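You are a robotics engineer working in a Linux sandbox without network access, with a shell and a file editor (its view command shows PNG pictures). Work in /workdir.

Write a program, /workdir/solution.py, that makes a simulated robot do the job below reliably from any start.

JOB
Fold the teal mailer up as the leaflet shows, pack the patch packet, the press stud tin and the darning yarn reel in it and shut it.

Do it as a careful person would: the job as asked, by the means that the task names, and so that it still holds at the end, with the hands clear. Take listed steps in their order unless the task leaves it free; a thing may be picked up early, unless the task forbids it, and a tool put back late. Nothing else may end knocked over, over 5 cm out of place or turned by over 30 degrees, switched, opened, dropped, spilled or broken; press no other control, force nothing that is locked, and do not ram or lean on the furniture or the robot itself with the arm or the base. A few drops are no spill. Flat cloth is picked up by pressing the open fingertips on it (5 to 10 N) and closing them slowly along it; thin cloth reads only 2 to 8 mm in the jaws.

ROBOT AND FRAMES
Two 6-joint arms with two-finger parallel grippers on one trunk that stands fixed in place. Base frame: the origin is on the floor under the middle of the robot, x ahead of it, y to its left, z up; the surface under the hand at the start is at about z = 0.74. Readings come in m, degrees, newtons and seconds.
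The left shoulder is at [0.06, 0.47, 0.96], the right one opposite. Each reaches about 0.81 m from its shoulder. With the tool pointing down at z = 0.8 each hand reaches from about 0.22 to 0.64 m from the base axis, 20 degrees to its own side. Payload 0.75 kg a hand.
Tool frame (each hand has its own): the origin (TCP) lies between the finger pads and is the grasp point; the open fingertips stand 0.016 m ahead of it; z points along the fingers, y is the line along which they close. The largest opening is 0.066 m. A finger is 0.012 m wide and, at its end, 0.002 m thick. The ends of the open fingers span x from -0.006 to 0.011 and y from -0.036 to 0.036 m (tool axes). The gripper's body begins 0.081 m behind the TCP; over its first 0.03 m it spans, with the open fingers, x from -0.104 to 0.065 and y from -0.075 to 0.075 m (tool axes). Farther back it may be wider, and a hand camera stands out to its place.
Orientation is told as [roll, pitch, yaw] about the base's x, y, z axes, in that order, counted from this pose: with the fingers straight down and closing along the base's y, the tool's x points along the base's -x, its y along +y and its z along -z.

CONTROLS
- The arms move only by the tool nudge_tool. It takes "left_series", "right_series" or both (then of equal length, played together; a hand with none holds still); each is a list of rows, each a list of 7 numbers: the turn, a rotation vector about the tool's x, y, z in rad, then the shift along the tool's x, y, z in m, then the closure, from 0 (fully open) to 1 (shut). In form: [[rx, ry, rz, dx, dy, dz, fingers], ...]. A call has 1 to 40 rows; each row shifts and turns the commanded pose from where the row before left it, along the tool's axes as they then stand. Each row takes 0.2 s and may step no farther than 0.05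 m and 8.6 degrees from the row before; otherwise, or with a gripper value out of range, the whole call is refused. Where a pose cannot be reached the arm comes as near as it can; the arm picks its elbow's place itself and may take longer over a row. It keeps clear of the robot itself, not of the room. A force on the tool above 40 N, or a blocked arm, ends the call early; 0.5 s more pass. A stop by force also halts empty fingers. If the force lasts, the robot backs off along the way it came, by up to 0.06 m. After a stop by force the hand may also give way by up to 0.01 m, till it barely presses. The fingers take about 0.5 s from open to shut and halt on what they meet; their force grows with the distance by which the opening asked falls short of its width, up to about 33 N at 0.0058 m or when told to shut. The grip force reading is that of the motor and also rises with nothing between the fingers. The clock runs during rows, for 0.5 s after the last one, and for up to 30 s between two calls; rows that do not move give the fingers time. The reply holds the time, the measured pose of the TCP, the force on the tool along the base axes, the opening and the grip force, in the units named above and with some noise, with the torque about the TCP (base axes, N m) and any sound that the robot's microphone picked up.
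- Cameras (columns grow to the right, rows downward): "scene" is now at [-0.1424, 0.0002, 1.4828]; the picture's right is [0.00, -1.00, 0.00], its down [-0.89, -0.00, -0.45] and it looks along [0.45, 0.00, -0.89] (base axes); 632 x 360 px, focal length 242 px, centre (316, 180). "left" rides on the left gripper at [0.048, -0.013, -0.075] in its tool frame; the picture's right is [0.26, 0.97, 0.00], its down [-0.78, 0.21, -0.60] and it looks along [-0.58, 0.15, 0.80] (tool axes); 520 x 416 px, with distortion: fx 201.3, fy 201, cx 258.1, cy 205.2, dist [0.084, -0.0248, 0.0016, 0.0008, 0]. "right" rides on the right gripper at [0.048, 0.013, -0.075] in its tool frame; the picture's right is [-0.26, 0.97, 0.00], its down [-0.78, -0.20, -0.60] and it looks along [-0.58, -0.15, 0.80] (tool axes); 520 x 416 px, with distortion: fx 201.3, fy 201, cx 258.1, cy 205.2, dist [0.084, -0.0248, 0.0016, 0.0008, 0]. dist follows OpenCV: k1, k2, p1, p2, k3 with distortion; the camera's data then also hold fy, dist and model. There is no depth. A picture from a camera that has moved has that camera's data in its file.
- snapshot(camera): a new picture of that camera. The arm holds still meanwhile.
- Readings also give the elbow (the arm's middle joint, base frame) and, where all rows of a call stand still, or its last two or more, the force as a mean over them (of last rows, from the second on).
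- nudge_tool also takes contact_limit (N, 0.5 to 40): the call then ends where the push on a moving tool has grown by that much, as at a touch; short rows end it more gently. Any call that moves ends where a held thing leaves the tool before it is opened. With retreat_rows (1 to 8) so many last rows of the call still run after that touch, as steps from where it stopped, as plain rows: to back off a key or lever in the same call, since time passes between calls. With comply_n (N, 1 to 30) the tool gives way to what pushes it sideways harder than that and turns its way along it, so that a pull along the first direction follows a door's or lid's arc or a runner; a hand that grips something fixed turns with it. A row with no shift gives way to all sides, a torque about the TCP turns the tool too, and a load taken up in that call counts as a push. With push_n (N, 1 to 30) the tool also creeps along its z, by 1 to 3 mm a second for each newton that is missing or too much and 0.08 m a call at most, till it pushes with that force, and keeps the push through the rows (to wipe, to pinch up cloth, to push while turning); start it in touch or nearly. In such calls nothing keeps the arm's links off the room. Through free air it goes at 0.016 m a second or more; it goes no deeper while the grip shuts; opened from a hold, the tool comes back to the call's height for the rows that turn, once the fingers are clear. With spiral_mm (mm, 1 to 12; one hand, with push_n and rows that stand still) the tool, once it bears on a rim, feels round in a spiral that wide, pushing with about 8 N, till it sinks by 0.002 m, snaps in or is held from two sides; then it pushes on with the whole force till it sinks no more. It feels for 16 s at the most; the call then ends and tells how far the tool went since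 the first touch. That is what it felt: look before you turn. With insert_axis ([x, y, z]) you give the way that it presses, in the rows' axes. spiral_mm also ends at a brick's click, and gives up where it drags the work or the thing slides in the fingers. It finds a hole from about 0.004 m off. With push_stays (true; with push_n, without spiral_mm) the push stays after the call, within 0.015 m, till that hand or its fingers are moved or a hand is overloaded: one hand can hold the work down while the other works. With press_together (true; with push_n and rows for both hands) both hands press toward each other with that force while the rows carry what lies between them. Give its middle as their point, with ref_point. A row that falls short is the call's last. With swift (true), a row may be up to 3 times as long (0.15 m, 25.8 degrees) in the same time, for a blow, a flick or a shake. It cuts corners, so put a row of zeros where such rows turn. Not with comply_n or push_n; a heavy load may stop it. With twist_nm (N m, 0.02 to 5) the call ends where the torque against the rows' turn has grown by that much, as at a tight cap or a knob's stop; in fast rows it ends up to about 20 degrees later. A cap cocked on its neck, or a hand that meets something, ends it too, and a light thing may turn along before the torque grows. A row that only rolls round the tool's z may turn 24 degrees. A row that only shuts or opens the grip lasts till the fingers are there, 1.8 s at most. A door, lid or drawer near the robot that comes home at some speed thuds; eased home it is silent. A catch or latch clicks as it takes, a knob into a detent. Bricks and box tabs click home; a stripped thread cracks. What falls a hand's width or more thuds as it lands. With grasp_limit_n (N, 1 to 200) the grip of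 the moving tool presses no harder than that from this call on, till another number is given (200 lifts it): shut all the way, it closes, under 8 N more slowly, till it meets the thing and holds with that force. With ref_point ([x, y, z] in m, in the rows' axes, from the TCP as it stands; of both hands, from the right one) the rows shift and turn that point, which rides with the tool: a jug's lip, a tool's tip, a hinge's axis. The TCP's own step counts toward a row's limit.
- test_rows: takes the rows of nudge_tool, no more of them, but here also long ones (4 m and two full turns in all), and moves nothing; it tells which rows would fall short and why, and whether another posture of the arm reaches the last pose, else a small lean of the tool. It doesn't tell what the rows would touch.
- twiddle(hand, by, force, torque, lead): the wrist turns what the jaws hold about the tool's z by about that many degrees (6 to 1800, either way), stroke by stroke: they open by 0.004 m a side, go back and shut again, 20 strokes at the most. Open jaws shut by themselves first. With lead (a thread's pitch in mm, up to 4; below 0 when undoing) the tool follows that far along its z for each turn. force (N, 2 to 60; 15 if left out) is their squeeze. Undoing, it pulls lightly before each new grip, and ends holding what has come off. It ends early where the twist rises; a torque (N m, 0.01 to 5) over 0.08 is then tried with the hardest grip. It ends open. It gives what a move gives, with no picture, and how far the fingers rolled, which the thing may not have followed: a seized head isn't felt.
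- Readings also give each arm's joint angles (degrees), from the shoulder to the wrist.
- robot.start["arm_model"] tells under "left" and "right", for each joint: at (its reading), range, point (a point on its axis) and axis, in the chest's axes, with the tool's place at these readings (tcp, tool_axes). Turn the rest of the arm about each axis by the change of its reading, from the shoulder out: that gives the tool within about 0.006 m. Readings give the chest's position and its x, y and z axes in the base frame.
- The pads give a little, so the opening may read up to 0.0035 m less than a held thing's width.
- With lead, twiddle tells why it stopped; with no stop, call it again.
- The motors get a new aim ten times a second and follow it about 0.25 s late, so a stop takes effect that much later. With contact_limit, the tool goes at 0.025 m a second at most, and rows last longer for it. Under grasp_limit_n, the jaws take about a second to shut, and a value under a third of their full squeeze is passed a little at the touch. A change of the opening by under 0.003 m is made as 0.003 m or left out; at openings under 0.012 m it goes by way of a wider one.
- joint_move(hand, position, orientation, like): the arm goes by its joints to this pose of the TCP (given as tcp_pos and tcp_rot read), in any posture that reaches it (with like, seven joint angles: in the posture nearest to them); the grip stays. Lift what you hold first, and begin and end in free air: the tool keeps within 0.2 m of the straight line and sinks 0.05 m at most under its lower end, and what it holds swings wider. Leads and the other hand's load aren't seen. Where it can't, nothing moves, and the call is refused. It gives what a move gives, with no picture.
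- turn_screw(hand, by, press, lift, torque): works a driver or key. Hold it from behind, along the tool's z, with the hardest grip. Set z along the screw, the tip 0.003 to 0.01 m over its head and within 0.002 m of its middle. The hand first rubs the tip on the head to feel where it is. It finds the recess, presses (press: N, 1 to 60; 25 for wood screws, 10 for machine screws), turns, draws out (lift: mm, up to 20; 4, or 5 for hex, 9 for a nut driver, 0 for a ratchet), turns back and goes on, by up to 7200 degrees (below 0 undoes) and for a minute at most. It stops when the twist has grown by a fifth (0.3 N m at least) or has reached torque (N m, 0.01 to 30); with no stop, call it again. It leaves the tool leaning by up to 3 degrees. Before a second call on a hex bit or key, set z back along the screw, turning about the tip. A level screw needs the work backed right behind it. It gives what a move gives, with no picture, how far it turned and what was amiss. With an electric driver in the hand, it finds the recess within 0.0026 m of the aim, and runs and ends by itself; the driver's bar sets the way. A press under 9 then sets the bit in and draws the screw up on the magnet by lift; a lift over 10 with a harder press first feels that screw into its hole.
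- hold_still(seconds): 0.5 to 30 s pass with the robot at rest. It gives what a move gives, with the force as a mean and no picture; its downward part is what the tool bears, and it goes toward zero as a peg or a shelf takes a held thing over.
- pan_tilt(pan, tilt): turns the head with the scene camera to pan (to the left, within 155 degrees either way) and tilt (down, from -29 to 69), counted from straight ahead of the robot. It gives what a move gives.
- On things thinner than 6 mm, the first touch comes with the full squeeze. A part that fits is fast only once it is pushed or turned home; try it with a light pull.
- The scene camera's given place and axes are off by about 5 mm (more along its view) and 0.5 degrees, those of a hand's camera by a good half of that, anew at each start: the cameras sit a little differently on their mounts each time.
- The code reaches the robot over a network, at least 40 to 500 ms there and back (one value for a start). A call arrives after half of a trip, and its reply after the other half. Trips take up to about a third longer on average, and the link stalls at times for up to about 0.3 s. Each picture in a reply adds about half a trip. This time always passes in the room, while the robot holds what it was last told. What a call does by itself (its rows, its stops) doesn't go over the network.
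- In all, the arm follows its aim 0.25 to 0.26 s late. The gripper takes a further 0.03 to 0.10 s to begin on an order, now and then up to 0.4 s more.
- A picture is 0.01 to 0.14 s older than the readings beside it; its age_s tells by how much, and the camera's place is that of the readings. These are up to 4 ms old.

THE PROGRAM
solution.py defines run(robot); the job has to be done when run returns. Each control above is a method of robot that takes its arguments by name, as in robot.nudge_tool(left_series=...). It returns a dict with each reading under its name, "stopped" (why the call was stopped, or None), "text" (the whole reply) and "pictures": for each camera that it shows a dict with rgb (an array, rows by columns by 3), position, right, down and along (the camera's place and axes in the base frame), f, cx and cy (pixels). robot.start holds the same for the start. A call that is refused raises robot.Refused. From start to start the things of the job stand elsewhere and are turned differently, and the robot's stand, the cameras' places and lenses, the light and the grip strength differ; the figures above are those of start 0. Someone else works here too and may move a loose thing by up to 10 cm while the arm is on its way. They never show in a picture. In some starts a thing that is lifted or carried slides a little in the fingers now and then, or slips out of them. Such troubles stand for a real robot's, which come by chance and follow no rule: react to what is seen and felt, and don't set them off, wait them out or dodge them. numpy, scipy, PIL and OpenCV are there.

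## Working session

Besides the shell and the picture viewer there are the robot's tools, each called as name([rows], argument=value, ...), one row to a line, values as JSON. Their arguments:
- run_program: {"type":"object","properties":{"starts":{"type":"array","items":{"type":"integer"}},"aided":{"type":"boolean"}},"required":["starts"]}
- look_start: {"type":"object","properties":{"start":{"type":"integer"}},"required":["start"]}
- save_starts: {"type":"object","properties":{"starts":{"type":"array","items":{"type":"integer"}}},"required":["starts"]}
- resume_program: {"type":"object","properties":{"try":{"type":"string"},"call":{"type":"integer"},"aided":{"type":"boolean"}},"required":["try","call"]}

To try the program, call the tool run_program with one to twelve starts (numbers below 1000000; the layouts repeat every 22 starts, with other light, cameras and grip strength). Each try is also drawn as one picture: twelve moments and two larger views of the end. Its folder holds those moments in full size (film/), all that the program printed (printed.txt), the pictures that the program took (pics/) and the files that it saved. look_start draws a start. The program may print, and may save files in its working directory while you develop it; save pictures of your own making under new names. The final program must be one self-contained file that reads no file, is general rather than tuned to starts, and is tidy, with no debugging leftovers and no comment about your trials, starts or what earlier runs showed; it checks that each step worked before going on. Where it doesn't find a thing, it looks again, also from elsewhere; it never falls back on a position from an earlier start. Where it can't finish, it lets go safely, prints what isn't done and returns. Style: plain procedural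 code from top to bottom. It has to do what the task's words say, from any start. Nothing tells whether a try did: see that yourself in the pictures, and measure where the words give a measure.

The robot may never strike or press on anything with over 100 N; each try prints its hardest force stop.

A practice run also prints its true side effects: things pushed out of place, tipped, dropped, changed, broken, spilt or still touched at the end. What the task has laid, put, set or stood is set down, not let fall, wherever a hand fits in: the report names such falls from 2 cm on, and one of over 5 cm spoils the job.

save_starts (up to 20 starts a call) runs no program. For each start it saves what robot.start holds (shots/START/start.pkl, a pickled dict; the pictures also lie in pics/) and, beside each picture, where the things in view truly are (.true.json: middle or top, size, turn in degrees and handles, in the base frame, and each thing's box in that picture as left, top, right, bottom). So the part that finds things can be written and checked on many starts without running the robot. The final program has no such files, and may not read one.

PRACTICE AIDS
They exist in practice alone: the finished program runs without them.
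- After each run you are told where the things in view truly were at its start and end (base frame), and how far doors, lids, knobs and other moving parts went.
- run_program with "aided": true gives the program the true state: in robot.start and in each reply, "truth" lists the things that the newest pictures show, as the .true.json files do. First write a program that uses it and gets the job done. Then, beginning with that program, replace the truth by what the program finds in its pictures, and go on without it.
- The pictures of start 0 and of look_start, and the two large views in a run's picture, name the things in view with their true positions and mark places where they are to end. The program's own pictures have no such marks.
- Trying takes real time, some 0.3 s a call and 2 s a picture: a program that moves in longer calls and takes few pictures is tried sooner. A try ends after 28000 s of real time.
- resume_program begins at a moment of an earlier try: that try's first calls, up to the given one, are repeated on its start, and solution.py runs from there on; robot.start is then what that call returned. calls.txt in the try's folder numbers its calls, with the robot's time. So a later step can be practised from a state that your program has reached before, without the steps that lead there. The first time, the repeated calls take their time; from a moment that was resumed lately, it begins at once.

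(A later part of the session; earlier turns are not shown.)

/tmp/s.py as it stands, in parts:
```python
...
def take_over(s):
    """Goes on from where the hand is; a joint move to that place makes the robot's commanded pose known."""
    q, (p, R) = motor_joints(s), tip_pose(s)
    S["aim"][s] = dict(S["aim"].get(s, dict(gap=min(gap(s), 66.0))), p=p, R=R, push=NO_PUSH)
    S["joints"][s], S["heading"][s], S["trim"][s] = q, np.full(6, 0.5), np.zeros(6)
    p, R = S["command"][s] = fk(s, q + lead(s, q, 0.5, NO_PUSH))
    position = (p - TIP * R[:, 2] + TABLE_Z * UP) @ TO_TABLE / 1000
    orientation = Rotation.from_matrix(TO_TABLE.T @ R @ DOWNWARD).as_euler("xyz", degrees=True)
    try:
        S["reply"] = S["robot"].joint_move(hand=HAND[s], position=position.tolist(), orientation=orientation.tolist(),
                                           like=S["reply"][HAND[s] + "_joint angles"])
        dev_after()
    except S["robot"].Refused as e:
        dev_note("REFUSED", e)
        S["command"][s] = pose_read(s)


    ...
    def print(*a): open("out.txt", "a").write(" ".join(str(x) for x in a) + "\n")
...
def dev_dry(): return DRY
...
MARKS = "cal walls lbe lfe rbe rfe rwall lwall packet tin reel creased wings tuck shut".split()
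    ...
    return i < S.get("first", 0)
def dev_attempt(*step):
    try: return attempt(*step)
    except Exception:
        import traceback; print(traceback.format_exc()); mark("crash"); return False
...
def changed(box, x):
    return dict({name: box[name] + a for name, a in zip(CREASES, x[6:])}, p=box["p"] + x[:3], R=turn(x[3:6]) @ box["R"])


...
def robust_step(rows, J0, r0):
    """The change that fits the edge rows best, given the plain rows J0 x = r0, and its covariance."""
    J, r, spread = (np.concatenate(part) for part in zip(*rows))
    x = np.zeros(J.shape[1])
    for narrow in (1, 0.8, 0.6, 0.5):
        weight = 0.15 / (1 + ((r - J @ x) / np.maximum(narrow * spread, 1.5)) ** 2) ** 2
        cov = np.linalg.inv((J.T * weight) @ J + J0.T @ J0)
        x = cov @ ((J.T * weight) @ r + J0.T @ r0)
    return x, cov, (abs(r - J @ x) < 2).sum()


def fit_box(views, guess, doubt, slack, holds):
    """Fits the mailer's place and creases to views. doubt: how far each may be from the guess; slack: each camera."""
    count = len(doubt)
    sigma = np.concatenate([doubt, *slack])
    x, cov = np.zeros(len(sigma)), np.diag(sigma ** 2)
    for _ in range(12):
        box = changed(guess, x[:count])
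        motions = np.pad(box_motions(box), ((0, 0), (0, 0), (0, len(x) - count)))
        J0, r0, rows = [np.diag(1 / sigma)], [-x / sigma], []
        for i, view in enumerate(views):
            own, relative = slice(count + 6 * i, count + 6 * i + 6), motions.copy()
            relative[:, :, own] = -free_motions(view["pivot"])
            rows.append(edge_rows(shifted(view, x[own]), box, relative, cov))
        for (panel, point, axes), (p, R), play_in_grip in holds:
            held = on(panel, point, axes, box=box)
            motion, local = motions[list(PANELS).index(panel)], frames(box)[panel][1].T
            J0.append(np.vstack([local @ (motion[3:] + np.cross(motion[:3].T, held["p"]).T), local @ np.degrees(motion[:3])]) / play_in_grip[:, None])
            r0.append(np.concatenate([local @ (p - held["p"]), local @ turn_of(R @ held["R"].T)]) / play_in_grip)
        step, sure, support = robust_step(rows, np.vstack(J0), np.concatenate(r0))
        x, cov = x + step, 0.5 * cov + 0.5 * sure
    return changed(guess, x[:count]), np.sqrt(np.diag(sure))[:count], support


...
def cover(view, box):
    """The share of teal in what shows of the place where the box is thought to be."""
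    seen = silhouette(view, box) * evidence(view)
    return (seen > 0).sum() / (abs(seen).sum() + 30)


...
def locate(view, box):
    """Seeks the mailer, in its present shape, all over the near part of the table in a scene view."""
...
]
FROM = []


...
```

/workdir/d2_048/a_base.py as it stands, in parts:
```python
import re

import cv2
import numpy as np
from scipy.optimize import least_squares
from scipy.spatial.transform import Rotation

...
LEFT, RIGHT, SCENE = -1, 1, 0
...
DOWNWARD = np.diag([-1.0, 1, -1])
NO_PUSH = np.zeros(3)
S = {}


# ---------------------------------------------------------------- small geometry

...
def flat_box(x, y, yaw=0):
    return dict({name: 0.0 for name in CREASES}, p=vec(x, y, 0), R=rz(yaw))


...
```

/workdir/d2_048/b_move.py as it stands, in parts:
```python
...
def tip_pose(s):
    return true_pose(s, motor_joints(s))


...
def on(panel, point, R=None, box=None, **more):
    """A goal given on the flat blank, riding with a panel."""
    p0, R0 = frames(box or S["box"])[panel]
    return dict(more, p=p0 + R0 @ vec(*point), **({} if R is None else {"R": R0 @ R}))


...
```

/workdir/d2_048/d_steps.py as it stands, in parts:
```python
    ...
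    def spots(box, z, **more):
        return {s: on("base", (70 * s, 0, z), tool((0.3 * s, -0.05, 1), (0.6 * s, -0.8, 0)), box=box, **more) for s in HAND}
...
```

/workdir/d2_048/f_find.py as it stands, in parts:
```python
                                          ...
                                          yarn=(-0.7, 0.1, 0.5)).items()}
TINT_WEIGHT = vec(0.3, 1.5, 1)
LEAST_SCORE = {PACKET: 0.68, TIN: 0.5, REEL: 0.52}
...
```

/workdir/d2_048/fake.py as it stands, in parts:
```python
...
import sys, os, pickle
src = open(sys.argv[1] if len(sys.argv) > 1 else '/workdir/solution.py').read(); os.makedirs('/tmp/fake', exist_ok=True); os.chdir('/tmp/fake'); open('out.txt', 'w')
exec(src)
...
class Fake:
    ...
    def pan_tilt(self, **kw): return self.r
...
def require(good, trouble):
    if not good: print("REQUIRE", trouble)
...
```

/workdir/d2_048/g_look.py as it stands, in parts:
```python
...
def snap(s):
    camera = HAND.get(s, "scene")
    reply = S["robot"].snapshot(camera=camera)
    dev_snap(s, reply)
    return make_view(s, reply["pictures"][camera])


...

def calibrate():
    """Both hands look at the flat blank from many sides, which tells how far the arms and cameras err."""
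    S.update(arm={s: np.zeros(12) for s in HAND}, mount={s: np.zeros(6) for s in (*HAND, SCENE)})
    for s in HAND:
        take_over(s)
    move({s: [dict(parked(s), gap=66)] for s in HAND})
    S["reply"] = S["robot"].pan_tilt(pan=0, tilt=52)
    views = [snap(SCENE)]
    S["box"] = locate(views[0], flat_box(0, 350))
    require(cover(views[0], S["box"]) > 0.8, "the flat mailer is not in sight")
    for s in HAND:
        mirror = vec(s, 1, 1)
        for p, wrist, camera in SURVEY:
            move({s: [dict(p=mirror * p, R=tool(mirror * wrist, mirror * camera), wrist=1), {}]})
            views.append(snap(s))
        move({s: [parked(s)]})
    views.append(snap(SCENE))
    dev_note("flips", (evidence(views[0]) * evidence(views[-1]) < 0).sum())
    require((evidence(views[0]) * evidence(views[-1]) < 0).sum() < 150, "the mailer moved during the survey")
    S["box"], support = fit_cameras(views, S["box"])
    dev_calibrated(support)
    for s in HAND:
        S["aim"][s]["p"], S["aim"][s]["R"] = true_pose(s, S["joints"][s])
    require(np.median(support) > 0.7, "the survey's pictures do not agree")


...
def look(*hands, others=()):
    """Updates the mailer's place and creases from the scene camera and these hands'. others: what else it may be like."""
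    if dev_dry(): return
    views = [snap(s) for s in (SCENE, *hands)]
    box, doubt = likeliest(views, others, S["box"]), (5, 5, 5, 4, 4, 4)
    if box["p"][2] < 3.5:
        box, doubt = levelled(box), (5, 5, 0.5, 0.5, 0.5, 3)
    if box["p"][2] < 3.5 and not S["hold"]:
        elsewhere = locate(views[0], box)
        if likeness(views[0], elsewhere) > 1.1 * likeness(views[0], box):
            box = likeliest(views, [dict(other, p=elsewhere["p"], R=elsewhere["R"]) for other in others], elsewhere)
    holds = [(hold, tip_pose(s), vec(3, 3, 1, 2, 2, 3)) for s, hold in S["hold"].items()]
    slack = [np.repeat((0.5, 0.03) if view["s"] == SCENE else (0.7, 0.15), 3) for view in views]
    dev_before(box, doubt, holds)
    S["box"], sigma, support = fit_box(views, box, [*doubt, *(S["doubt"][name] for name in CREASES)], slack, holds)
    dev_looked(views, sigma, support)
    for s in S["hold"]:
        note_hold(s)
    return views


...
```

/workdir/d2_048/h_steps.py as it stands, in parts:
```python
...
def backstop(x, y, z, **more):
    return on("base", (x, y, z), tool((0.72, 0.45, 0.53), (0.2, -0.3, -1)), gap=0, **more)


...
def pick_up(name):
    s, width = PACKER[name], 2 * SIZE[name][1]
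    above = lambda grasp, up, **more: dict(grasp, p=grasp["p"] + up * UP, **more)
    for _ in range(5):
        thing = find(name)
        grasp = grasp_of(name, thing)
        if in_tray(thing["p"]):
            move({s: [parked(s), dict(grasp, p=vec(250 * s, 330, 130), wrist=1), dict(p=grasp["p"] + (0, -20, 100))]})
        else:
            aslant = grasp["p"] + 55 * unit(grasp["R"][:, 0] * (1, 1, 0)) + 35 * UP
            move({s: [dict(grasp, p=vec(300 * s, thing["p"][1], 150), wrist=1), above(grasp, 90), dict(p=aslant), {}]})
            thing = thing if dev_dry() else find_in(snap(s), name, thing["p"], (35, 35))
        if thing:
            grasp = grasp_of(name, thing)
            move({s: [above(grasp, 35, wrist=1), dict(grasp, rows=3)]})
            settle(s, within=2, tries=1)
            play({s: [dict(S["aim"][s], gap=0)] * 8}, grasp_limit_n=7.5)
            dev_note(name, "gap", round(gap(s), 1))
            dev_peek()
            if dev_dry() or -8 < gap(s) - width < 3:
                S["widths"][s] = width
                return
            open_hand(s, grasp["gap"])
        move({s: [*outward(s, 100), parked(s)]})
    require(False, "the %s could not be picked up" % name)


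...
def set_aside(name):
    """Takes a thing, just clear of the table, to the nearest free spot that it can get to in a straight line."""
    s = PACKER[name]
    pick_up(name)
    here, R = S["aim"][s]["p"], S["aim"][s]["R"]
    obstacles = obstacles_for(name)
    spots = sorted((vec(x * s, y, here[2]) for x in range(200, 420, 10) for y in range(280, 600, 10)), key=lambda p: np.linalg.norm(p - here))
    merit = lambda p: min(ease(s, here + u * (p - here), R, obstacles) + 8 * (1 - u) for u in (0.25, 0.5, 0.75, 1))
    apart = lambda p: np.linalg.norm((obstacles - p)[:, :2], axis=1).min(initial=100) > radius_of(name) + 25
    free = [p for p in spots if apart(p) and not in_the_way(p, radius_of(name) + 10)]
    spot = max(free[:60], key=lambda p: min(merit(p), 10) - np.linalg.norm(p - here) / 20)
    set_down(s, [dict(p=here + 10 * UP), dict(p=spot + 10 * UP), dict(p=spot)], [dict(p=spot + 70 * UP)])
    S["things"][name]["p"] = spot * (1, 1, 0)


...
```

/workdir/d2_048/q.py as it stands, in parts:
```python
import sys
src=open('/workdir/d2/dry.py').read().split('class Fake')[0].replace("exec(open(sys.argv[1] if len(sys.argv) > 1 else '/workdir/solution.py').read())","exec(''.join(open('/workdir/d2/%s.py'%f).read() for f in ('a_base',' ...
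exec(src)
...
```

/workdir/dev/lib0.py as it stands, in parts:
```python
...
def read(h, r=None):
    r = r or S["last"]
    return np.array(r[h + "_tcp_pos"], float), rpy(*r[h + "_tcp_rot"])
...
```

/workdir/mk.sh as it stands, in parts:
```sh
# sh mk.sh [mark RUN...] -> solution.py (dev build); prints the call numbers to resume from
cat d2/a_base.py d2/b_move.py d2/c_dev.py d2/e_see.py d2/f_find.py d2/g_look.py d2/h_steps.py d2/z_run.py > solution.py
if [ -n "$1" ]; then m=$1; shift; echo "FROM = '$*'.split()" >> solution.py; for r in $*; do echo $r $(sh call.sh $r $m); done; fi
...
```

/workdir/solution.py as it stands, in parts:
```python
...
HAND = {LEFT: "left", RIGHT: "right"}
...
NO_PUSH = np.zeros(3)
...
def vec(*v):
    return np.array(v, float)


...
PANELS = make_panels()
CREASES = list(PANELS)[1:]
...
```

View /workdir/runs/049_start42/film.png

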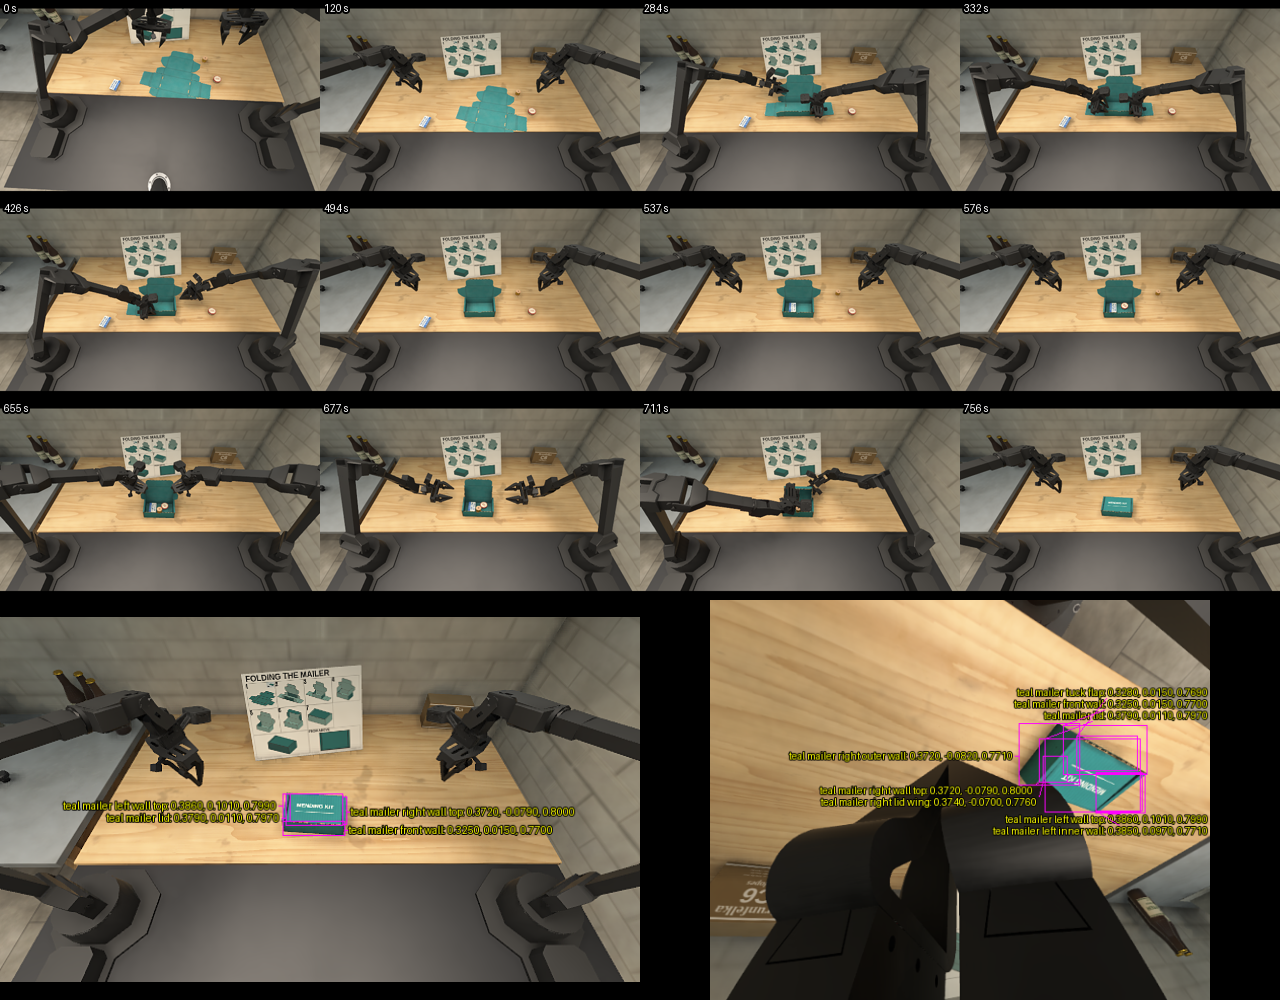

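```bash
cd /workdir && python3 - <<'E'
exec(open('ed.py').read())
sub('a_base.py','import re\n','''"""Folds the teal mailer, packs the three things in it and shuts it.

The hands first survey the flat blank, which calibrates the arms and cameras. From then on a model of the
mailer's panels is fitted to pictures between the moves, and every move is planned on that model.
"""
import re
''')
sub('a_base.py','NO_PUSH = np.zeros(3)\nS = {}\n','''NO_PUSH = np.zeros(3)

# What is known so far: the last reply, the arms' aims and errors, the mailer's shape, the grips and the things.
S = {}
''')
sub('g_look.py','''def calibrate():''','''def find_blank():
    """Seeks the flat blank with the scene camera, turning the head if need be. Gives the view that shows it."""
    for pan, tilt in ((0, 52), (20, 48), (-20, 48)):
        S["reply"] = S["robot"].pan_tilt(pan=pan, tilt=tilt)
        view = snap(SCENE)
        S["box"] = locate(view, flat_box(-8 * pan, 350))
        if cover(view, S["box"]) > 0.8:
            return view
    require(False, "the flat mailer is not in sight")


def calibrate():''')
sub('g_look.py','''    S["reply"] = S["robot"].pan_tilt(pan=0, tilt=52)
    views = [snap(SCENE)]
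    S["box"] = locate(views[0], flat_box(0, 350))
    require(cover(views[0], S["box"]) > 0.8, "the flat mailer is not in sight")
''','''    views = [find_blank()]
''')
sub('h_steps.py','''    spot = max(free[:60],''','''    require(free, "there is no room to set the %s aside" % name)
    spot = max(free[:60],''')
E
cat > mkfinal.py <<'E'
# python3 mkfinal.py -> solution.py (final build, no dev hooks); a copy goes to final.py
import re
t = "".join(open("/workdir/d2/%s.py" % n).read() for n in "a_base b_move e_see f_find g_look h_steps z_run".split())
def sub(a, b):
    global t
    assert a in t, a
    t = t.replace(a, b)
sub("from scipy.optimize import least_squares\n", "")
sub("thing if dev_dry() else ", "")
sub("if dev_dry() or ", "if ")
sub("dev_attempt", "attempt")
sub(".Refused as e:", ".Refused:")
sub("FROM = []\n", "")
sub('S["box"], sigma, support = fit_box(', 'S["box"] = fit_box(')
sub("return changed(guess, x[:count]), np.sqrt(np.diag(sure))[:count], support", "return changed(guess, x[:count])")
sub("step, sure, support = robust_step(", "step, sure = robust_step(")
sub("return x, cov, (abs(r - J @ x) < 2).sum()", "return x, cov")
t = re.sub(r"(?m)^ *(dev_\w+\(.*|mark\(.*|if dev_(dry|skip)\(.*)\n", "", t)
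assert not re.search(r"dev_|mark\(|MARKS|truth", t), re.findall(r".*(?:dev_|mark\(|MARKS|truth).*", t)
open("/workdir/solution.py", "w").write(t); open("/workdir/final.py", "w").write(t)
print(t.count("\n"), "lines; longest", max(map(len, t.split("\n"))))
E
python3 mkfinal.py; python3 -m pyflakes solution.py 2>&1 | head; python3 - <<'E'
import ast,re
src=open('/workdir/solution.py').read(); tree=ast.parse(src)
names=[n.name for n in tree.body if isinstance(n,ast.FunctionDef)]+[t.id for n in tree.body if isinstance(n,ast.Assign) for tt in n.targets for t in ast.walk(tt) if isinstance(t,ast.Name)]
print('unused globals',[n for n in names if len(re.findall(r'\b'+n+r'\b',src))<2])
for f in ast.walk(tree):
    if isinstance(f,ast.FunctionDef):
        st={n.id for n in ast.walk(f) if isinstance(n,ast.Name) and isinstance(n.ctx,ast.Store)}|{a.arg for a in f.args.args}; ld={n.id for n in ast.walk(f) if isinstance(n,ast.Name) and isinstance(n.ctx,ast.Load)}
        if st-ld-{'_'}: print(f.name,st-ld-{'_'})
print([ (i+1,len(l)) for i,l in enumerate(src.split('\n')) if len(l)>140])
E
cat d2/fake.py | head -60
```

```text
1485 lines; longest 154
python3.13: No module named pyflakes
unused globals ['run']
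[(392, 142), (459, 154), (548, 143), (600, 150), (687, 144), (966, 145), (1069, 146), (1086, 141), (1271, 142)]
# python3 d2/fake.py [file]: runs the program on a fake robot whose world is the program's own belief (catches Python errors)
import sys, os, pickle
src = open(sys.argv[1] if len(sys.argv) > 1 else '/workdir/solution.py').read(); os.makedirs('/tmp/fake', exist_ok=True); os.chdir('/tmp/fake'); open('out.txt', 'w')
exec(src)
ITEM = {PACKET: [vec(-230, 400, 0), 70], TIN: [vec(250, 330, 0), 0], REEL: [vec(221, 505, 0), 0]}
class Fake:
    class Refused(Exception): pass
    def __init__(self):
        self.start = pickle.load(open('/workdir/shots/6/start.pkl', 'rb')); self.start["truth"] = []; self.r = dict(self.start, text=""); self.held = {}
        S["reply"] = self.start; self.mount = {}
        for s in HAND:
            P = self.start["pictures"][HAND[s]]; p, R = pose_read(s)
            self.mount[s] = (R.T @ (to_table(P["position"]) - p), R.T @ TO_TABLE @ np.column_stack([P[k] for k in ("right", "down", "along")]))
    def nudge_tool(self, left_series=None, right_series=None, **kw):
        self.r = dict(self.r, t=self.r["t"] + 0.2 * len(left_series or right_series) + 0.8, stopped=None, text="t: click")
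        for s in HAND:
            q = S["joints"][s]; p, R = fk(s, q); h = HAND[s]; g = max(S["aim"][s]["gap"], 2.2)
            if s in self.held and g < 20:
                ITEM[self.held[s]][0] = p * (1, 1, 0)
            self.held.pop(s, 0)
            for n, (c, _) in ITEM.items():
                if np.linalg.norm((c - p)[:2]) < 8 and g < 20: g = 2 * SIZE[n][1] - 1.3; self.held[s] = n
            self.r[h + "_tcp_pos"] = TO_TABLE.T @ (p - TIP * R[:, 2] + TABLE_Z * UP) / 1000
            self.r[h + "_tcp_rot"] = Rotation.from_matrix(TO_TABLE.T @ R @ np.diag([-1., 1, -1])).as_euler("xyz", degrees=True)
            self.r[h + "_joint angles"] = np.insert(q, 2, 0); self.r[h + "_finger_gap"] = g / 1000
        return self.r
    def joint_move(self, **kw): return self.r
    def pan_tilt(self, **kw): return self.r
    def hold_still(self, seconds): return self.r
    def snapshot(self, camera):
        P = dict(self.start["pictures"][camera]); s = {"scene": 0, "left": -1, "right": 1}[camera]
        if s:
            p, R = fk(s, S["joints"][s]); c, A = p + R @ self.mount[s][0], TO_TABLE.T @ R @ self.mount[s][1]
            P.update(position=TO_TABLE.T @ (c + TABLE_Z * UP) / 1000, right=A[:, 0], down=A[:, 1], along=A[:, 2])
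        keep = S["arm"], S["mount"]; S["arm"] = {k: 0 * v for k, v in keep[0].items()}; S["mount"] = {k: 0 * v for k, v in keep[1].items()}
        v = make_view(s, P); S["arm"], S["mount"] = keep; box = S.get("box") if "gauge" in S or S["arm"][1].any() else flat_box(20, 360, 15)
        wood = vec(200, 160, 110); im = np.zeros(P["rgb"].shape, np.uint8); im[:] = wood; base = np.log(wood + 12)
        def poly(pts, col):
            if ((pts - v["c"]) @ v["R"][:, 2] > 5).all(): cv2.fillPoly(im, [np.clip(8 * project(v, pts), -2e4, 2e4).astype(np.int32)], [float(x) for x in col], cv2.LINE_AA, 3)
        def col(k): b, r, y = TINT[k]; g = b - (r - y) / 3; return np.exp(base + (g + r, g, g - y)) - 12
        for k, (p0, R0) in enumerate(frames(box).values()): poly(p0 + RIM[RIM_PANEL == k] @ R0.T, (40, 120, 120))
        for n, (c, yaw) in ITEM.items():
            l, w, h = SIZE[n]; ring = lambda r, z: np.array([c + (r * cos(a), r * sin(a), z) for a in range(0, 360, 15)])
            rect = lambda y0, y1, z: c + np.array([(-l, y0, z), (l, y0, z), (l, y1, z), (-l, y1, z)]) @ rz(yaw).T
            for z in np.linspace(0, h, 8):
                if n == PACKET: poly(rect(-w, w, z), col("grey"))
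                elif n == TIN: poly(ring(w, z), col("red" if z > 11 else "grey"))
                else: poly(ring(15.5 if 2 < z < 27 else w, z), col("yarn" if 2 < z < 27 else "flange"))
            if n == PACKET: poly(rect(-w, w, h), col("paper")); poly(rect(-w, -9.3, h), col("blue"))
            if n == TIN: poly(ring(21.3, h), col("cream"))
        F = frames(box); back = lambda p: TO_TABLE.T @ (p + TABLE_Z * UP) / 1000
        truth = [dict(name="teal mailer " + k, now=box[n], centre=back(F[n][0] + F[n][1] @ vec(*c, MID))) for k, (n, c) in globals().get("TRUE", {}).items()] + [dict(name=n, centre=back(c), yaw=y, tilt=0) for n, (c, y) in ITEM.items()]
        return dict(pictures={camera: dict(P, rgb=im)}, truth=truth, text="", stopped=None)
def require(good, trouble):
    if not good: print("REQUIRE", trouble)
run(Fake())
os.system("wc -l out.txt; grep -A9 Traceback out.txt; grep -e REQUIRE -e find -e yaw out.txt; tail -n 2 out.txt | cut -c1-200")
```

```bash
cd /workdir && for n in 392 459 548 600 687 966 1069 1086 1271; do sed -n ${n}p solution.py; done
```

```text
        S["box"] = min(shapes, key=lambda box: sum(np.linalg.norm(on(*hold, box=box)["p"] - tip_pose(s)[0]) for s, hold in S["hold"].items()))
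    return np.stack([x * gain + 2 * p1 * x * y + p2 * (r + 2 * x * x), y * gain + p1 * (r + 2 * y * y) + 2 * p2 * x * y], -1) * view["f"] + view["centre"]
    hinges = [(panels[name][0] + panels[name][1] @ vec(*PANELS[name][1], MID), panels[name][1] @ vec(*PANELS[name][2], 0)) for name in CREASES]
            J0.append(np.vstack([local @ (motion[3:] + np.cross(motion[:3].T, held["p"]).T), local @ np.degrees(motion[:3])]) / play_in_grip[:, None])
TINT = {name: vec(*t) for name, t in dict(paper=(0, -0.2, -0.3), blue=(-0.3, -0.55, -0.7), grey=(-0.3, -0.12, -0.18), cream=(0.15, -0.1, -0.17),
        move({s: [dict(p=clear[s], rows=2), dict(p=clear[s] + 6 * UP, rows=2, push=NO_PUSH), dict(p=clear[s] + (60 * s, 0, 110))] for s in HAND})
    move({s: [at(66, 25, 35), dict(p=loose + vec(22 * s, 0, 36)), dict(p=loose + vec(60 * s, 0, 45)), dict(p=loose + vec(110 * s, -55 * f, 55))]})
    move({RIGHT: [backstop(210, 80, 110, wrist=1), backstop(110, 85, 45), backstop(75, 72, 42), backstop(75, 53, 42, rows=4), dict(rows=3)]})
    spots = sorted((vec(x * s, y, here[2]) for x in range(200, 420, 10) for y in range(280, 600, 10)), key=lambda p: np.linalg.norm(p - here))
```

```bash
cd /workdir && python3 - <<'E'
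exec(open('ed.py').read())
sub('b_move.py','''        S["box"] = min(shapes, key=lambda box: sum(np.linalg.norm(on(*hold, box=box)["p"] - tip_pose(s)[0]) for s, hold in S["hold"].items()))
''','''        misfit = lambda box: sum(np.linalg.norm(on(*hold, box=box)["p"] - tip_pose(s)[0]) for s, hold in S["hold"].items())
        S["box"] = min(shapes, key=misfit)
''')
sub('e_see.py','''    return np.stack([x * gain + 2 * p1 * x * y + p2 * (r + 2 * x * x), y * gain + p1 * (r + 2 * y * y) + 2 * p2 * x * y], -1) * view["f"] + view["centre"]
''','''    distorted = np.stack([x * gain + 2 * p1 * x * y + p2 * (r + 2 * x * x), y * gain + p1 * (r + 2 * y * y) + 2 * p2 * x * y], -1)
    return distorted * view["f"] + view["centre"]
''')
sub('e_see.py','''MID), panels[name][1] @ vec(*PANELS[name][2], 0)) for name in CREASES]''','''MID), panels[name][1] @ vec(*PANELS[name][2], 0))
              for name in CREASES]''')
sub('e_see.py','''            J0.append(np.vstack([local @ (motion[3:] + np.cross(motion[:3].T, held["p"]).T), local @ np.degrees(motion[:3])]) / play_in_grip[:, None])
''','''            sliding, turning = motion[3:] + np.cross(motion[:3].T, held["p"]).T, np.degrees(motion[:3])
            J0.append(np.vstack([local @ sliding, local @ turning]) / play_in_grip[:, None])
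''')
t=open('d2/f_find.py').read(); i=t.index('TINT = {'); j=t.index('TINT_WEIGHT = ')
open('d2/f_find.py','w').write(t[:i]+'''TINT = dict(paper=vec(0, -0.2, -0.3), blue=vec(-0.3, -0.55, -0.7), grey=vec(-0.3, -0.12, -0.18), cream=vec(0.15, -0.1, -0.17),
            red=vec(-0.6, 0.6, -0.08), flange=vec(0, 0.04, -0.06), shade=vec(-0.6, 0.12, 0.05), hole=vec(-1, 0.05, 0),
            yarn=vec(-0.7, 0.1, 0.5))
'''+t[j:])
sub('h_steps.py','''rows=2, push=NO_PUSH), dict(p=clear[s] + (60 * s, 0, 110))] for s in HAND})''','''rows=2, push=NO_PUSH),
                  dict(p=clear[s] + (60 * s, 0, 110))] for s in HAND})''')
sub('h_steps.py','''dict(p=loose + vec(60 * s, 0, 45)), dict(p=loose + vec(110 * s, -55 * f, 55))]})''','''dict(p=loose + vec(60 * s, 0, 45)),
              dict(p=loose + vec(110 * s, -55 * f, 55))]})''')
sub('h_steps.py','''backstop(75, 72, 42), backstop(75, 53, 42, rows=4), dict(rows=3)]})''','''backstop(75, 72, 42),
                  backstop(75, 53, 42, rows=4), dict(rows=3)]})''')
sub('h_steps.py','''    spots = sorted((vec(x * s, y, here[2]) for x in range(200, 420, 10) for y in range(280, 600, 10)), key=lambda p: np.linalg.norm(p - here))
''','''    spots = [vec(x * s, y, here[2]) for x in range(200, 420, 10) for y in range(280, 600, 10)]
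    spots.sort(key=lambda p: np.linalg.norm(p - here))
''')
E
python3 mkfinal.py && python3 d2/fake.py 2>&1 | tail -12; grep -n "^ *#" solution.py | cut -c1-170
```

```text
1493 lines; longest 140
0 out.txt
The mailer is folded, packed and shut.
12:# All lengths are in mm and all angles in degrees, in the table frame: X to the robot's right,
13:# Y ahead, Z up from the table top. A hand or a side is -1 (left) or +1 (right).
24:# What is known so far: the last reply, the arms' aims and errors, the mailer's shape, the grips and the things.
28:# ---------------------------------------------------------------- small geometry
81:# ---------------------------------------------------------------- the arms
146:# ---------------------------------------------------------------- the mailer
207:# ---------------------------------------------------------------- moving
401:# ---------------------------------------------------------------- seeing
688:# The things to pack: half length, half width and height. Their colours are told against the wood's.
766:# ---------------------------------------------------------------- looking
880:# ---------------------------------------------------------------- gripping the mailer
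923:# ---------------------------------------------------------------- front and back walls
925:# For pulling and for pushing the blank: where a fingertip lands, where it seats, its wrist's and its camera's side,
926:# and the lift in N that keeps it from wedging on the table when it slides away from its shoulder.
1050:# ---------------------------------------------------------------- ears and side walls
1163:# ---------------------------------------------------------------- the things
1326:# ---------------------------------------------------------------- the lid
1433:# ---------------------------------------------------------------- the job
```

```bash
cd /workdir; rm -rf d2_old d2_043; cp -r d2 d2_050
```

```text
(no output)
```

run_program(starts=[23,26,27,29,30,31,33,34,38,40,41,43], aided=false)

```text
start 23: the program ran to its end; ended at 569 s after 326 calls; force stops 0; side effects: none; picture: runs/050_start23/film.png
truly, at the start (base frame, m): teal mailer middle [0.376, 0.039, 0.741], turned -100.0 degrees; patch packet middle [0.345, 0.331, 0.749], turned 4.0 degrees; teal mailer inside top [0.38, 0.038, 0.743], turned -100.0 degrees; press stud tin middle [0.364, -0.319, 0.75], turned -50.0 degrees; darning yarn reel middle [0.538, -0.291, 0.755], turned -115.0 degrees; teal mailer right inner wall middle [0.342, -0.145, 0.741], turned to 0.0 degrees (shut 90.0, open 0.0); teal mailer left front ear middle [0.316, 0.165, 0.741], turned to -0.0 degrees (shut 90.0, open 0.0); teal mailer right wall top middle [0.348, -0.114, 0.741], turned to 0.0 degrees (shut 90.0, open 0.0); teal mailer left outer wall middle [0.398, 0.159, 0.741], turned to -0.0 degrees (shut 90.0, open 0.0); teal mailer front wall middle [0.295, 0.054, 0.741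], turned to 0.0 degrees (shut 90.0, open 0.0); teal mailer left wall top middle [0.404, 0.191, 0.741], turned to 0.0 degrees (shut 90.0, open 0.0); teal mailer right outer wall middle [0.354, -0.082, 0.741], turned to -0.0 degrees (shut 90.0, open 0.0); teal mailer left inner wall middle [0.41, 0.222, 0.741], turned to 0.0 degrees (shut 90.0, open 0.0); teal mailer right back ear middle [0.436, -0.088, 0.741], turned to 0.0 degrees (shut 90.0, open 0.0); teal mailer left back ear middle [0.477, 0.136, 0.741], turned to 0.0 degrees (shut 90.0, open 0.0); teal mailer right front ear middle [0.275, -0.058, 0.741], turned to -0.0 degrees (shut 90.0, open 0.0)
truly, at the end (base frame, m): teal mailer right wall top middle [0.374, -0.094, 0.799], turned to 93.6 degrees (shut 90.0, open 0.0); teal mailer left wall top middle [0.388, 0.086, 0.8], turned to 86.0 degrees (shut 90.0, open 0.0); teal mailer right outer wall middle [0.374, -0.097, 0.771], turned to 89.5 degrees (shut 90.0, open 0.0); teal mailer right inner wall middle [0.374, -0.09, 0.771], turned to 85.7 degrees (shut 90.0, open 0.0); teal mailer right lid wing middle [0.376, -0.083, 0.776], turned to 96.8 degrees (shut 90.0, open 0.0); teal mailer left outer wall middle [0.388, 0.09, 0.771], turned to 89.5 degrees (shut 90.0, open 0.0); teal mailer left inner wall middle [0.387, 0.083, 0.771], turned to 93.2 degrees (shut 90.0, open 0.0); teal mailer lid middle [0.381, -0.004, 0.797], turned to 91.5 degrees (shut 90.0, open 0.0); teal mailer front wall middle [0.327, 0.001, 0.77], turned to 89.3 degrees (shut 90.0, open 0.0); teal mailer tuck flap middle [0.33, 0.0, 0.769], turned to 88.1 degrees (shut 90.0, open 0.0)
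truly, parts that move: teal mailer right inner wall turns from 90 (shut) to 0 (open) degrees: 0 at the start, 0 to 109.6 on the way, 85.7 at the end; teal mailer left front ear turns from 90 (shut) to 0 (open) degrees: -0 at the start, -0 to 161.3 on the way, 89.5 at the end; teal mailer right wall top turns from 90 (shut) to 0 (open) degrees: 0 at the start, 0 to 97.7 on the way, 93.6 at the end; teal mailer left outer wall turns from 90 (shut) to 0 (open) degrees: -0 at the start, -1.3 to 90.3 on the way, 89.5 at the end; teal mailer front wall turns from 90 (shut) to 0 (open) degrees: 0 at the start, -3.5 to 89.9 on the way, 89.3 at the end; teal mailer left wall top turns from 90 (shut) to 0 (open) degrees: 0 at the start, 0 to 98.8 on the way, 86 at the end; teal mailer right outer wall turns from 90 (shut) to 0 (open) degrees: -0 at the start, -1.3 to 90.3 on the way, 89.5 at the end; teal mailer left inner wall turns from 90 (shut) to 0 (open) degrees: 0 at the start, 0 to 108.1 on the way, 93.2 at the end
The mailer is folded, packed and shut.

start 26: the program ran to its end; ended at 576 s after 340 calls; force stops 0; side effects: none; picture: runs/050_start26/film.png
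truly, at the start (base frame, m): teal mailer middle [0.355, -0.04, 0.741], turned -57.0 degrees; patch packet middle [0.396, 0.232, 0.749], turned -19.0 degrees; teal mailer inside top [0.359, -0.037, 0.743], turned -57.0 degrees; press stud tin middle [0.302, -0.26, 0.75], turned -53.0 degrees; darning yarn reel middle [0.446, -0.346, 0.755], turned -65.0 degrees; teal mailer left back ear middle [0.362, 0.1, 0.741], turned to 0.0 degrees (shut 90.0, open 0.0); teal mailer left outer wall middle [0.289, 0.063, 0.741], turned to -0.0 degrees (shut 90.0, open 0.0); teal mailer back wall middle [0.425, 0.006, 0.741], turned to -0.0 degrees (shut 90.0, open 0.0); teal mailer left wall top middle [0.271, 0.09, 0.741], turned to 0.0 degrees (shut 90.0, open 0.0); teal mailer left inner wall middle [0.254, 0.117, 0.741], turned to 0.0 degrees (shut 90.0, open 0.0); teal mailer left lid wing middle [0.438, 0.137, 0.741], turned to 0.0 degrees (shut 90.0, open 0.0); teal mailer left front ear middle [0.225, 0.011, 0.741], turned to -0.0 degrees (shut 90.0, open 0.0); teal mailer lid middle [0.493, 0.05, 0.741], turned to -0.0 degrees (shut 90.0, open 0.0); teal mailer front wall middle [0.286, -0.085, 0.741], turned to 0.0 degrees (shut 90.0, open 0.0); teal mailer right back ear middle [0.486, -0.09, 0.741], turned to 0.0 degrees (shut 90.0, open 0.0); teal mailer right outer wall middle [0.422, -0.142, 0.741], turned to -0.0 degrees (shut 90.0, open 0.0)
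truly, at the end (base frame, m): teal mailer left wall top middle [0.373, 0.098, 0.799], turned to 92.0 degrees (shut 90.0, open 0.0); teal mailer right wall top middle [0.366, -0.082, 0.799], turned to 94.7 degrees (shut 90.0, open 0.0); teal mailer left outer wall middle [0.373, 0.101, 0.771], turned to 89.5 degrees (shut 90.0, open 0.0); teal mailer left inner wall middle [0.373, 0.094, 0.771], turned to 87.3 degrees (shut 90.0, open 0.0); teal mailer right outer wall middle [0.366, -0.086, 0.771], turned to 89.6 degrees (shut 90.0, open 0.0); teal mailer right inner wall middle [0.366, -0.079, 0.77], turned to 84.6 degrees (shut 90.0, open 0.0); teal mailer right lid wing middle [0.367, -0.073, 0.776], turned to 92.4 degrees (shut 90.0, open 0.0); teal mailer lid middle [0.37, 0.008, 0.797], turned to 91.5 degrees (shut 90.0, open 0.0); teal mailer front wall middle [0.315, 0.01, 0.77], turned to 89.3 degrees (shut 90.0, open 0.0); teal mailer tuck flap middle [0.318, 0.01, 0.769], turned to 88.1 degrees (shut 90.0, open 0.0)
truly, parts that move: teal mailer left back ear turns from 90 (shut) to 0 (open) degrees: 0 at the start, -27.8 to 163.8 on the way, 89.5 at the end; teal mailer left outer wall turns from 90 (shut) to 0 (open) degrees: -0 at the start, -1.2 to 90.2 on the way, 89.5 at the end; teal mailer back wall turns from 90 (shut) to 0 (open) degrees: -0 at the start, -0.5 to 146.7 on the way, 91.1 at the end; teal mailer left wall top turns from 90 (shut) to 0 (open) degrees: 0 at the start, 0 to 98.7 on the way, 92 at the end; teal mailer left inner wall turns from 90 (shut) to 0 (open) degrees: 0 at the start, 0 to 109.5 on the way, 87.3 at the end; teal mailer left lid wing turns from 90 (shut) to 0 (open) degrees: 0 at the start, 0 to 167.6 on the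 way, 96.1 at the end; teal mailer left front ear turns from 90 (shut) to 0 (open) degrees: -0 at the start, -0 to 166.7 on the way, 89.5 at the end; teal mailer lid turns from 90 (shut) to 0 (open) degrees: -0 at the start, -4.2 to 91.5 on the way, 91.5 at the end
The mailer is folded, packed and shut.

start 27: the program ran to its end; ended at 569 s after 330 calls; force stops 0; side effects: none; picture: runs/050_start27/film.png
truly, at the start (base frame, m): teal mailer middle [0.362, 0.029, 0.741], turned -122.0 degrees; patch packet middle [0.477, 0.318, 0.749], turned -39.0 degrees; teal mailer inside top [0.365, 0.027, 0.743], turned -122.0 degrees; press stud tin middle [0.335, -0.216, 0.75], turned -78.0 degrees; darning yarn reel middle [0.495, -0.253, 0.755], turned -122.0 degrees; teal mailer left front ear middle [0.353, 0.169, 0.741], turned to -0.0 degrees (shut 90.0, open 0.0); teal mailer front wall middle [0.292, 0.073, 0.741], turned to 0.0 degrees (shut 90.0, open 0.0); teal mailer left outer wall middle [0.427, 0.133, 0.741], turned to -0.0 degrees (shut 90.0, open 0.0); teal mailer left wall top middle [0.444, 0.161, 0.741], turned to 0.0 degrees (shut 90.0, open 0.0); teal mailer right inner wall middle [0.263, -0.129, 0.741], turned to 0.0 degrees (shut 90.0, open 0.0); teal mailer left inner wall middle [0.461, 0.187, 0.741], turned to 0.0 degrees (shut 90.0, open 0.0); teal mailer right wall top middle [0.28, -0.102, 0.741], turned to 0.0 degrees (shut 90.0, open 0.0); teal mailer right back ear middle [0.371, -0.11, 0.741], turned to 0.0 degrees (shut 90.0, open 0.0); teal mailer right outer wall middle [0.297, -0.074, 0.741], turned to -0.0 degrees (shut 90.0, open 0.0); teal mailer left back ear middle [0.491, 0.082, 0.741],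 turned to 0.0 degrees (shut 90.0, open 0.0); teal mailer right lid wing middle [0.447, -0.146, 0.741], turned to 0.0 degrees (shut 90.0, open 0.0)
truly, at the end (base frame, m): teal mailer left wall top middle [0.384, 0.092, 0.799], turned to 90.8 degrees (shut 90.0, open 0.0); teal mailer right wall top middle [0.368, -0.087, 0.799], turned to 93.3 degrees (shut 90.0, open 0.0); teal mailer left outer wall middle [0.384, 0.096, 0.771], turned to 89.5 degrees (shut 90.0, open 0.0); teal mailer right outer wall middle [0.368, -0.091, 0.771], turned to 89.5 degrees (shut 90.0, open 0.0); teal mailer left inner wall middle [0.383, 0.089, 0.771], turned to 88.5 degrees (shut 90.0, open 0.0); teal mailer right lid wing middle [0.37, -0.077, 0.776], turned to 94.7 degrees (shut 90.0, open 0.0); teal mailer lid middle [0.376, 0.003, 0.797], turned to 91.5 degrees (shut 90.0, open 0.0); teal mailer front wall middle [0.322, 0.007, 0.77], turned to 89.3 degrees (shut 90.0, open 0.0); teal mailer tuck flap middle [0.325, 0.007, 0.769], turned to 88.1 degrees (shut 90.0, open 0.0)
truly, parts that move: teal mailer left front ear turns from 90 (shut) to 0 (open) degrees: -0 at the start, -0 to 167.7 on the way, 89.5 at the end; teal mailer front wall turns from 90 (shut) to 0 (open) degrees: 0 at the start, -3.1 to 91.4 on the way, 89.3 at the end; teal mailer left outer wall turns from 90 (shut) to 0 (open) degrees: -0 at the start, -1.2 to 90.4 on the way, 89.5 at the end; teal mailer left wall top turns from 90 (shut) to 0 (open) degrees: 0 at the start, 0 to 98.7 on the way, 90.8 at the end; teal mailer right inner wall turns from 90 (shut) to 0 (open) degrees: 0 at the start, 0 to 107.1 on the way, 86 at the end; teal mailer left inner wall turns from 90 (shut) to 0 (open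) degrees: 0 at the start, 0 to 109.1 on the way, 88.5 at the end; teal mailer right wall top turns from 90 (shut) to 0 (open) degrees: 0 at the start, 0 to 98.5 on the way, 93.3 at the end; teal mailer right back ear turns from 90 (shut) to 0 (open) degrees: 0 at the start, -14 to 163.3 on the way, 89.5 at the end
The mailer is folded, packed and shut.

start 29: the program ran to its end; ended at 647 s after 337 calls; force stops 0; side effects: none; picture: runs/050_start29/film.png
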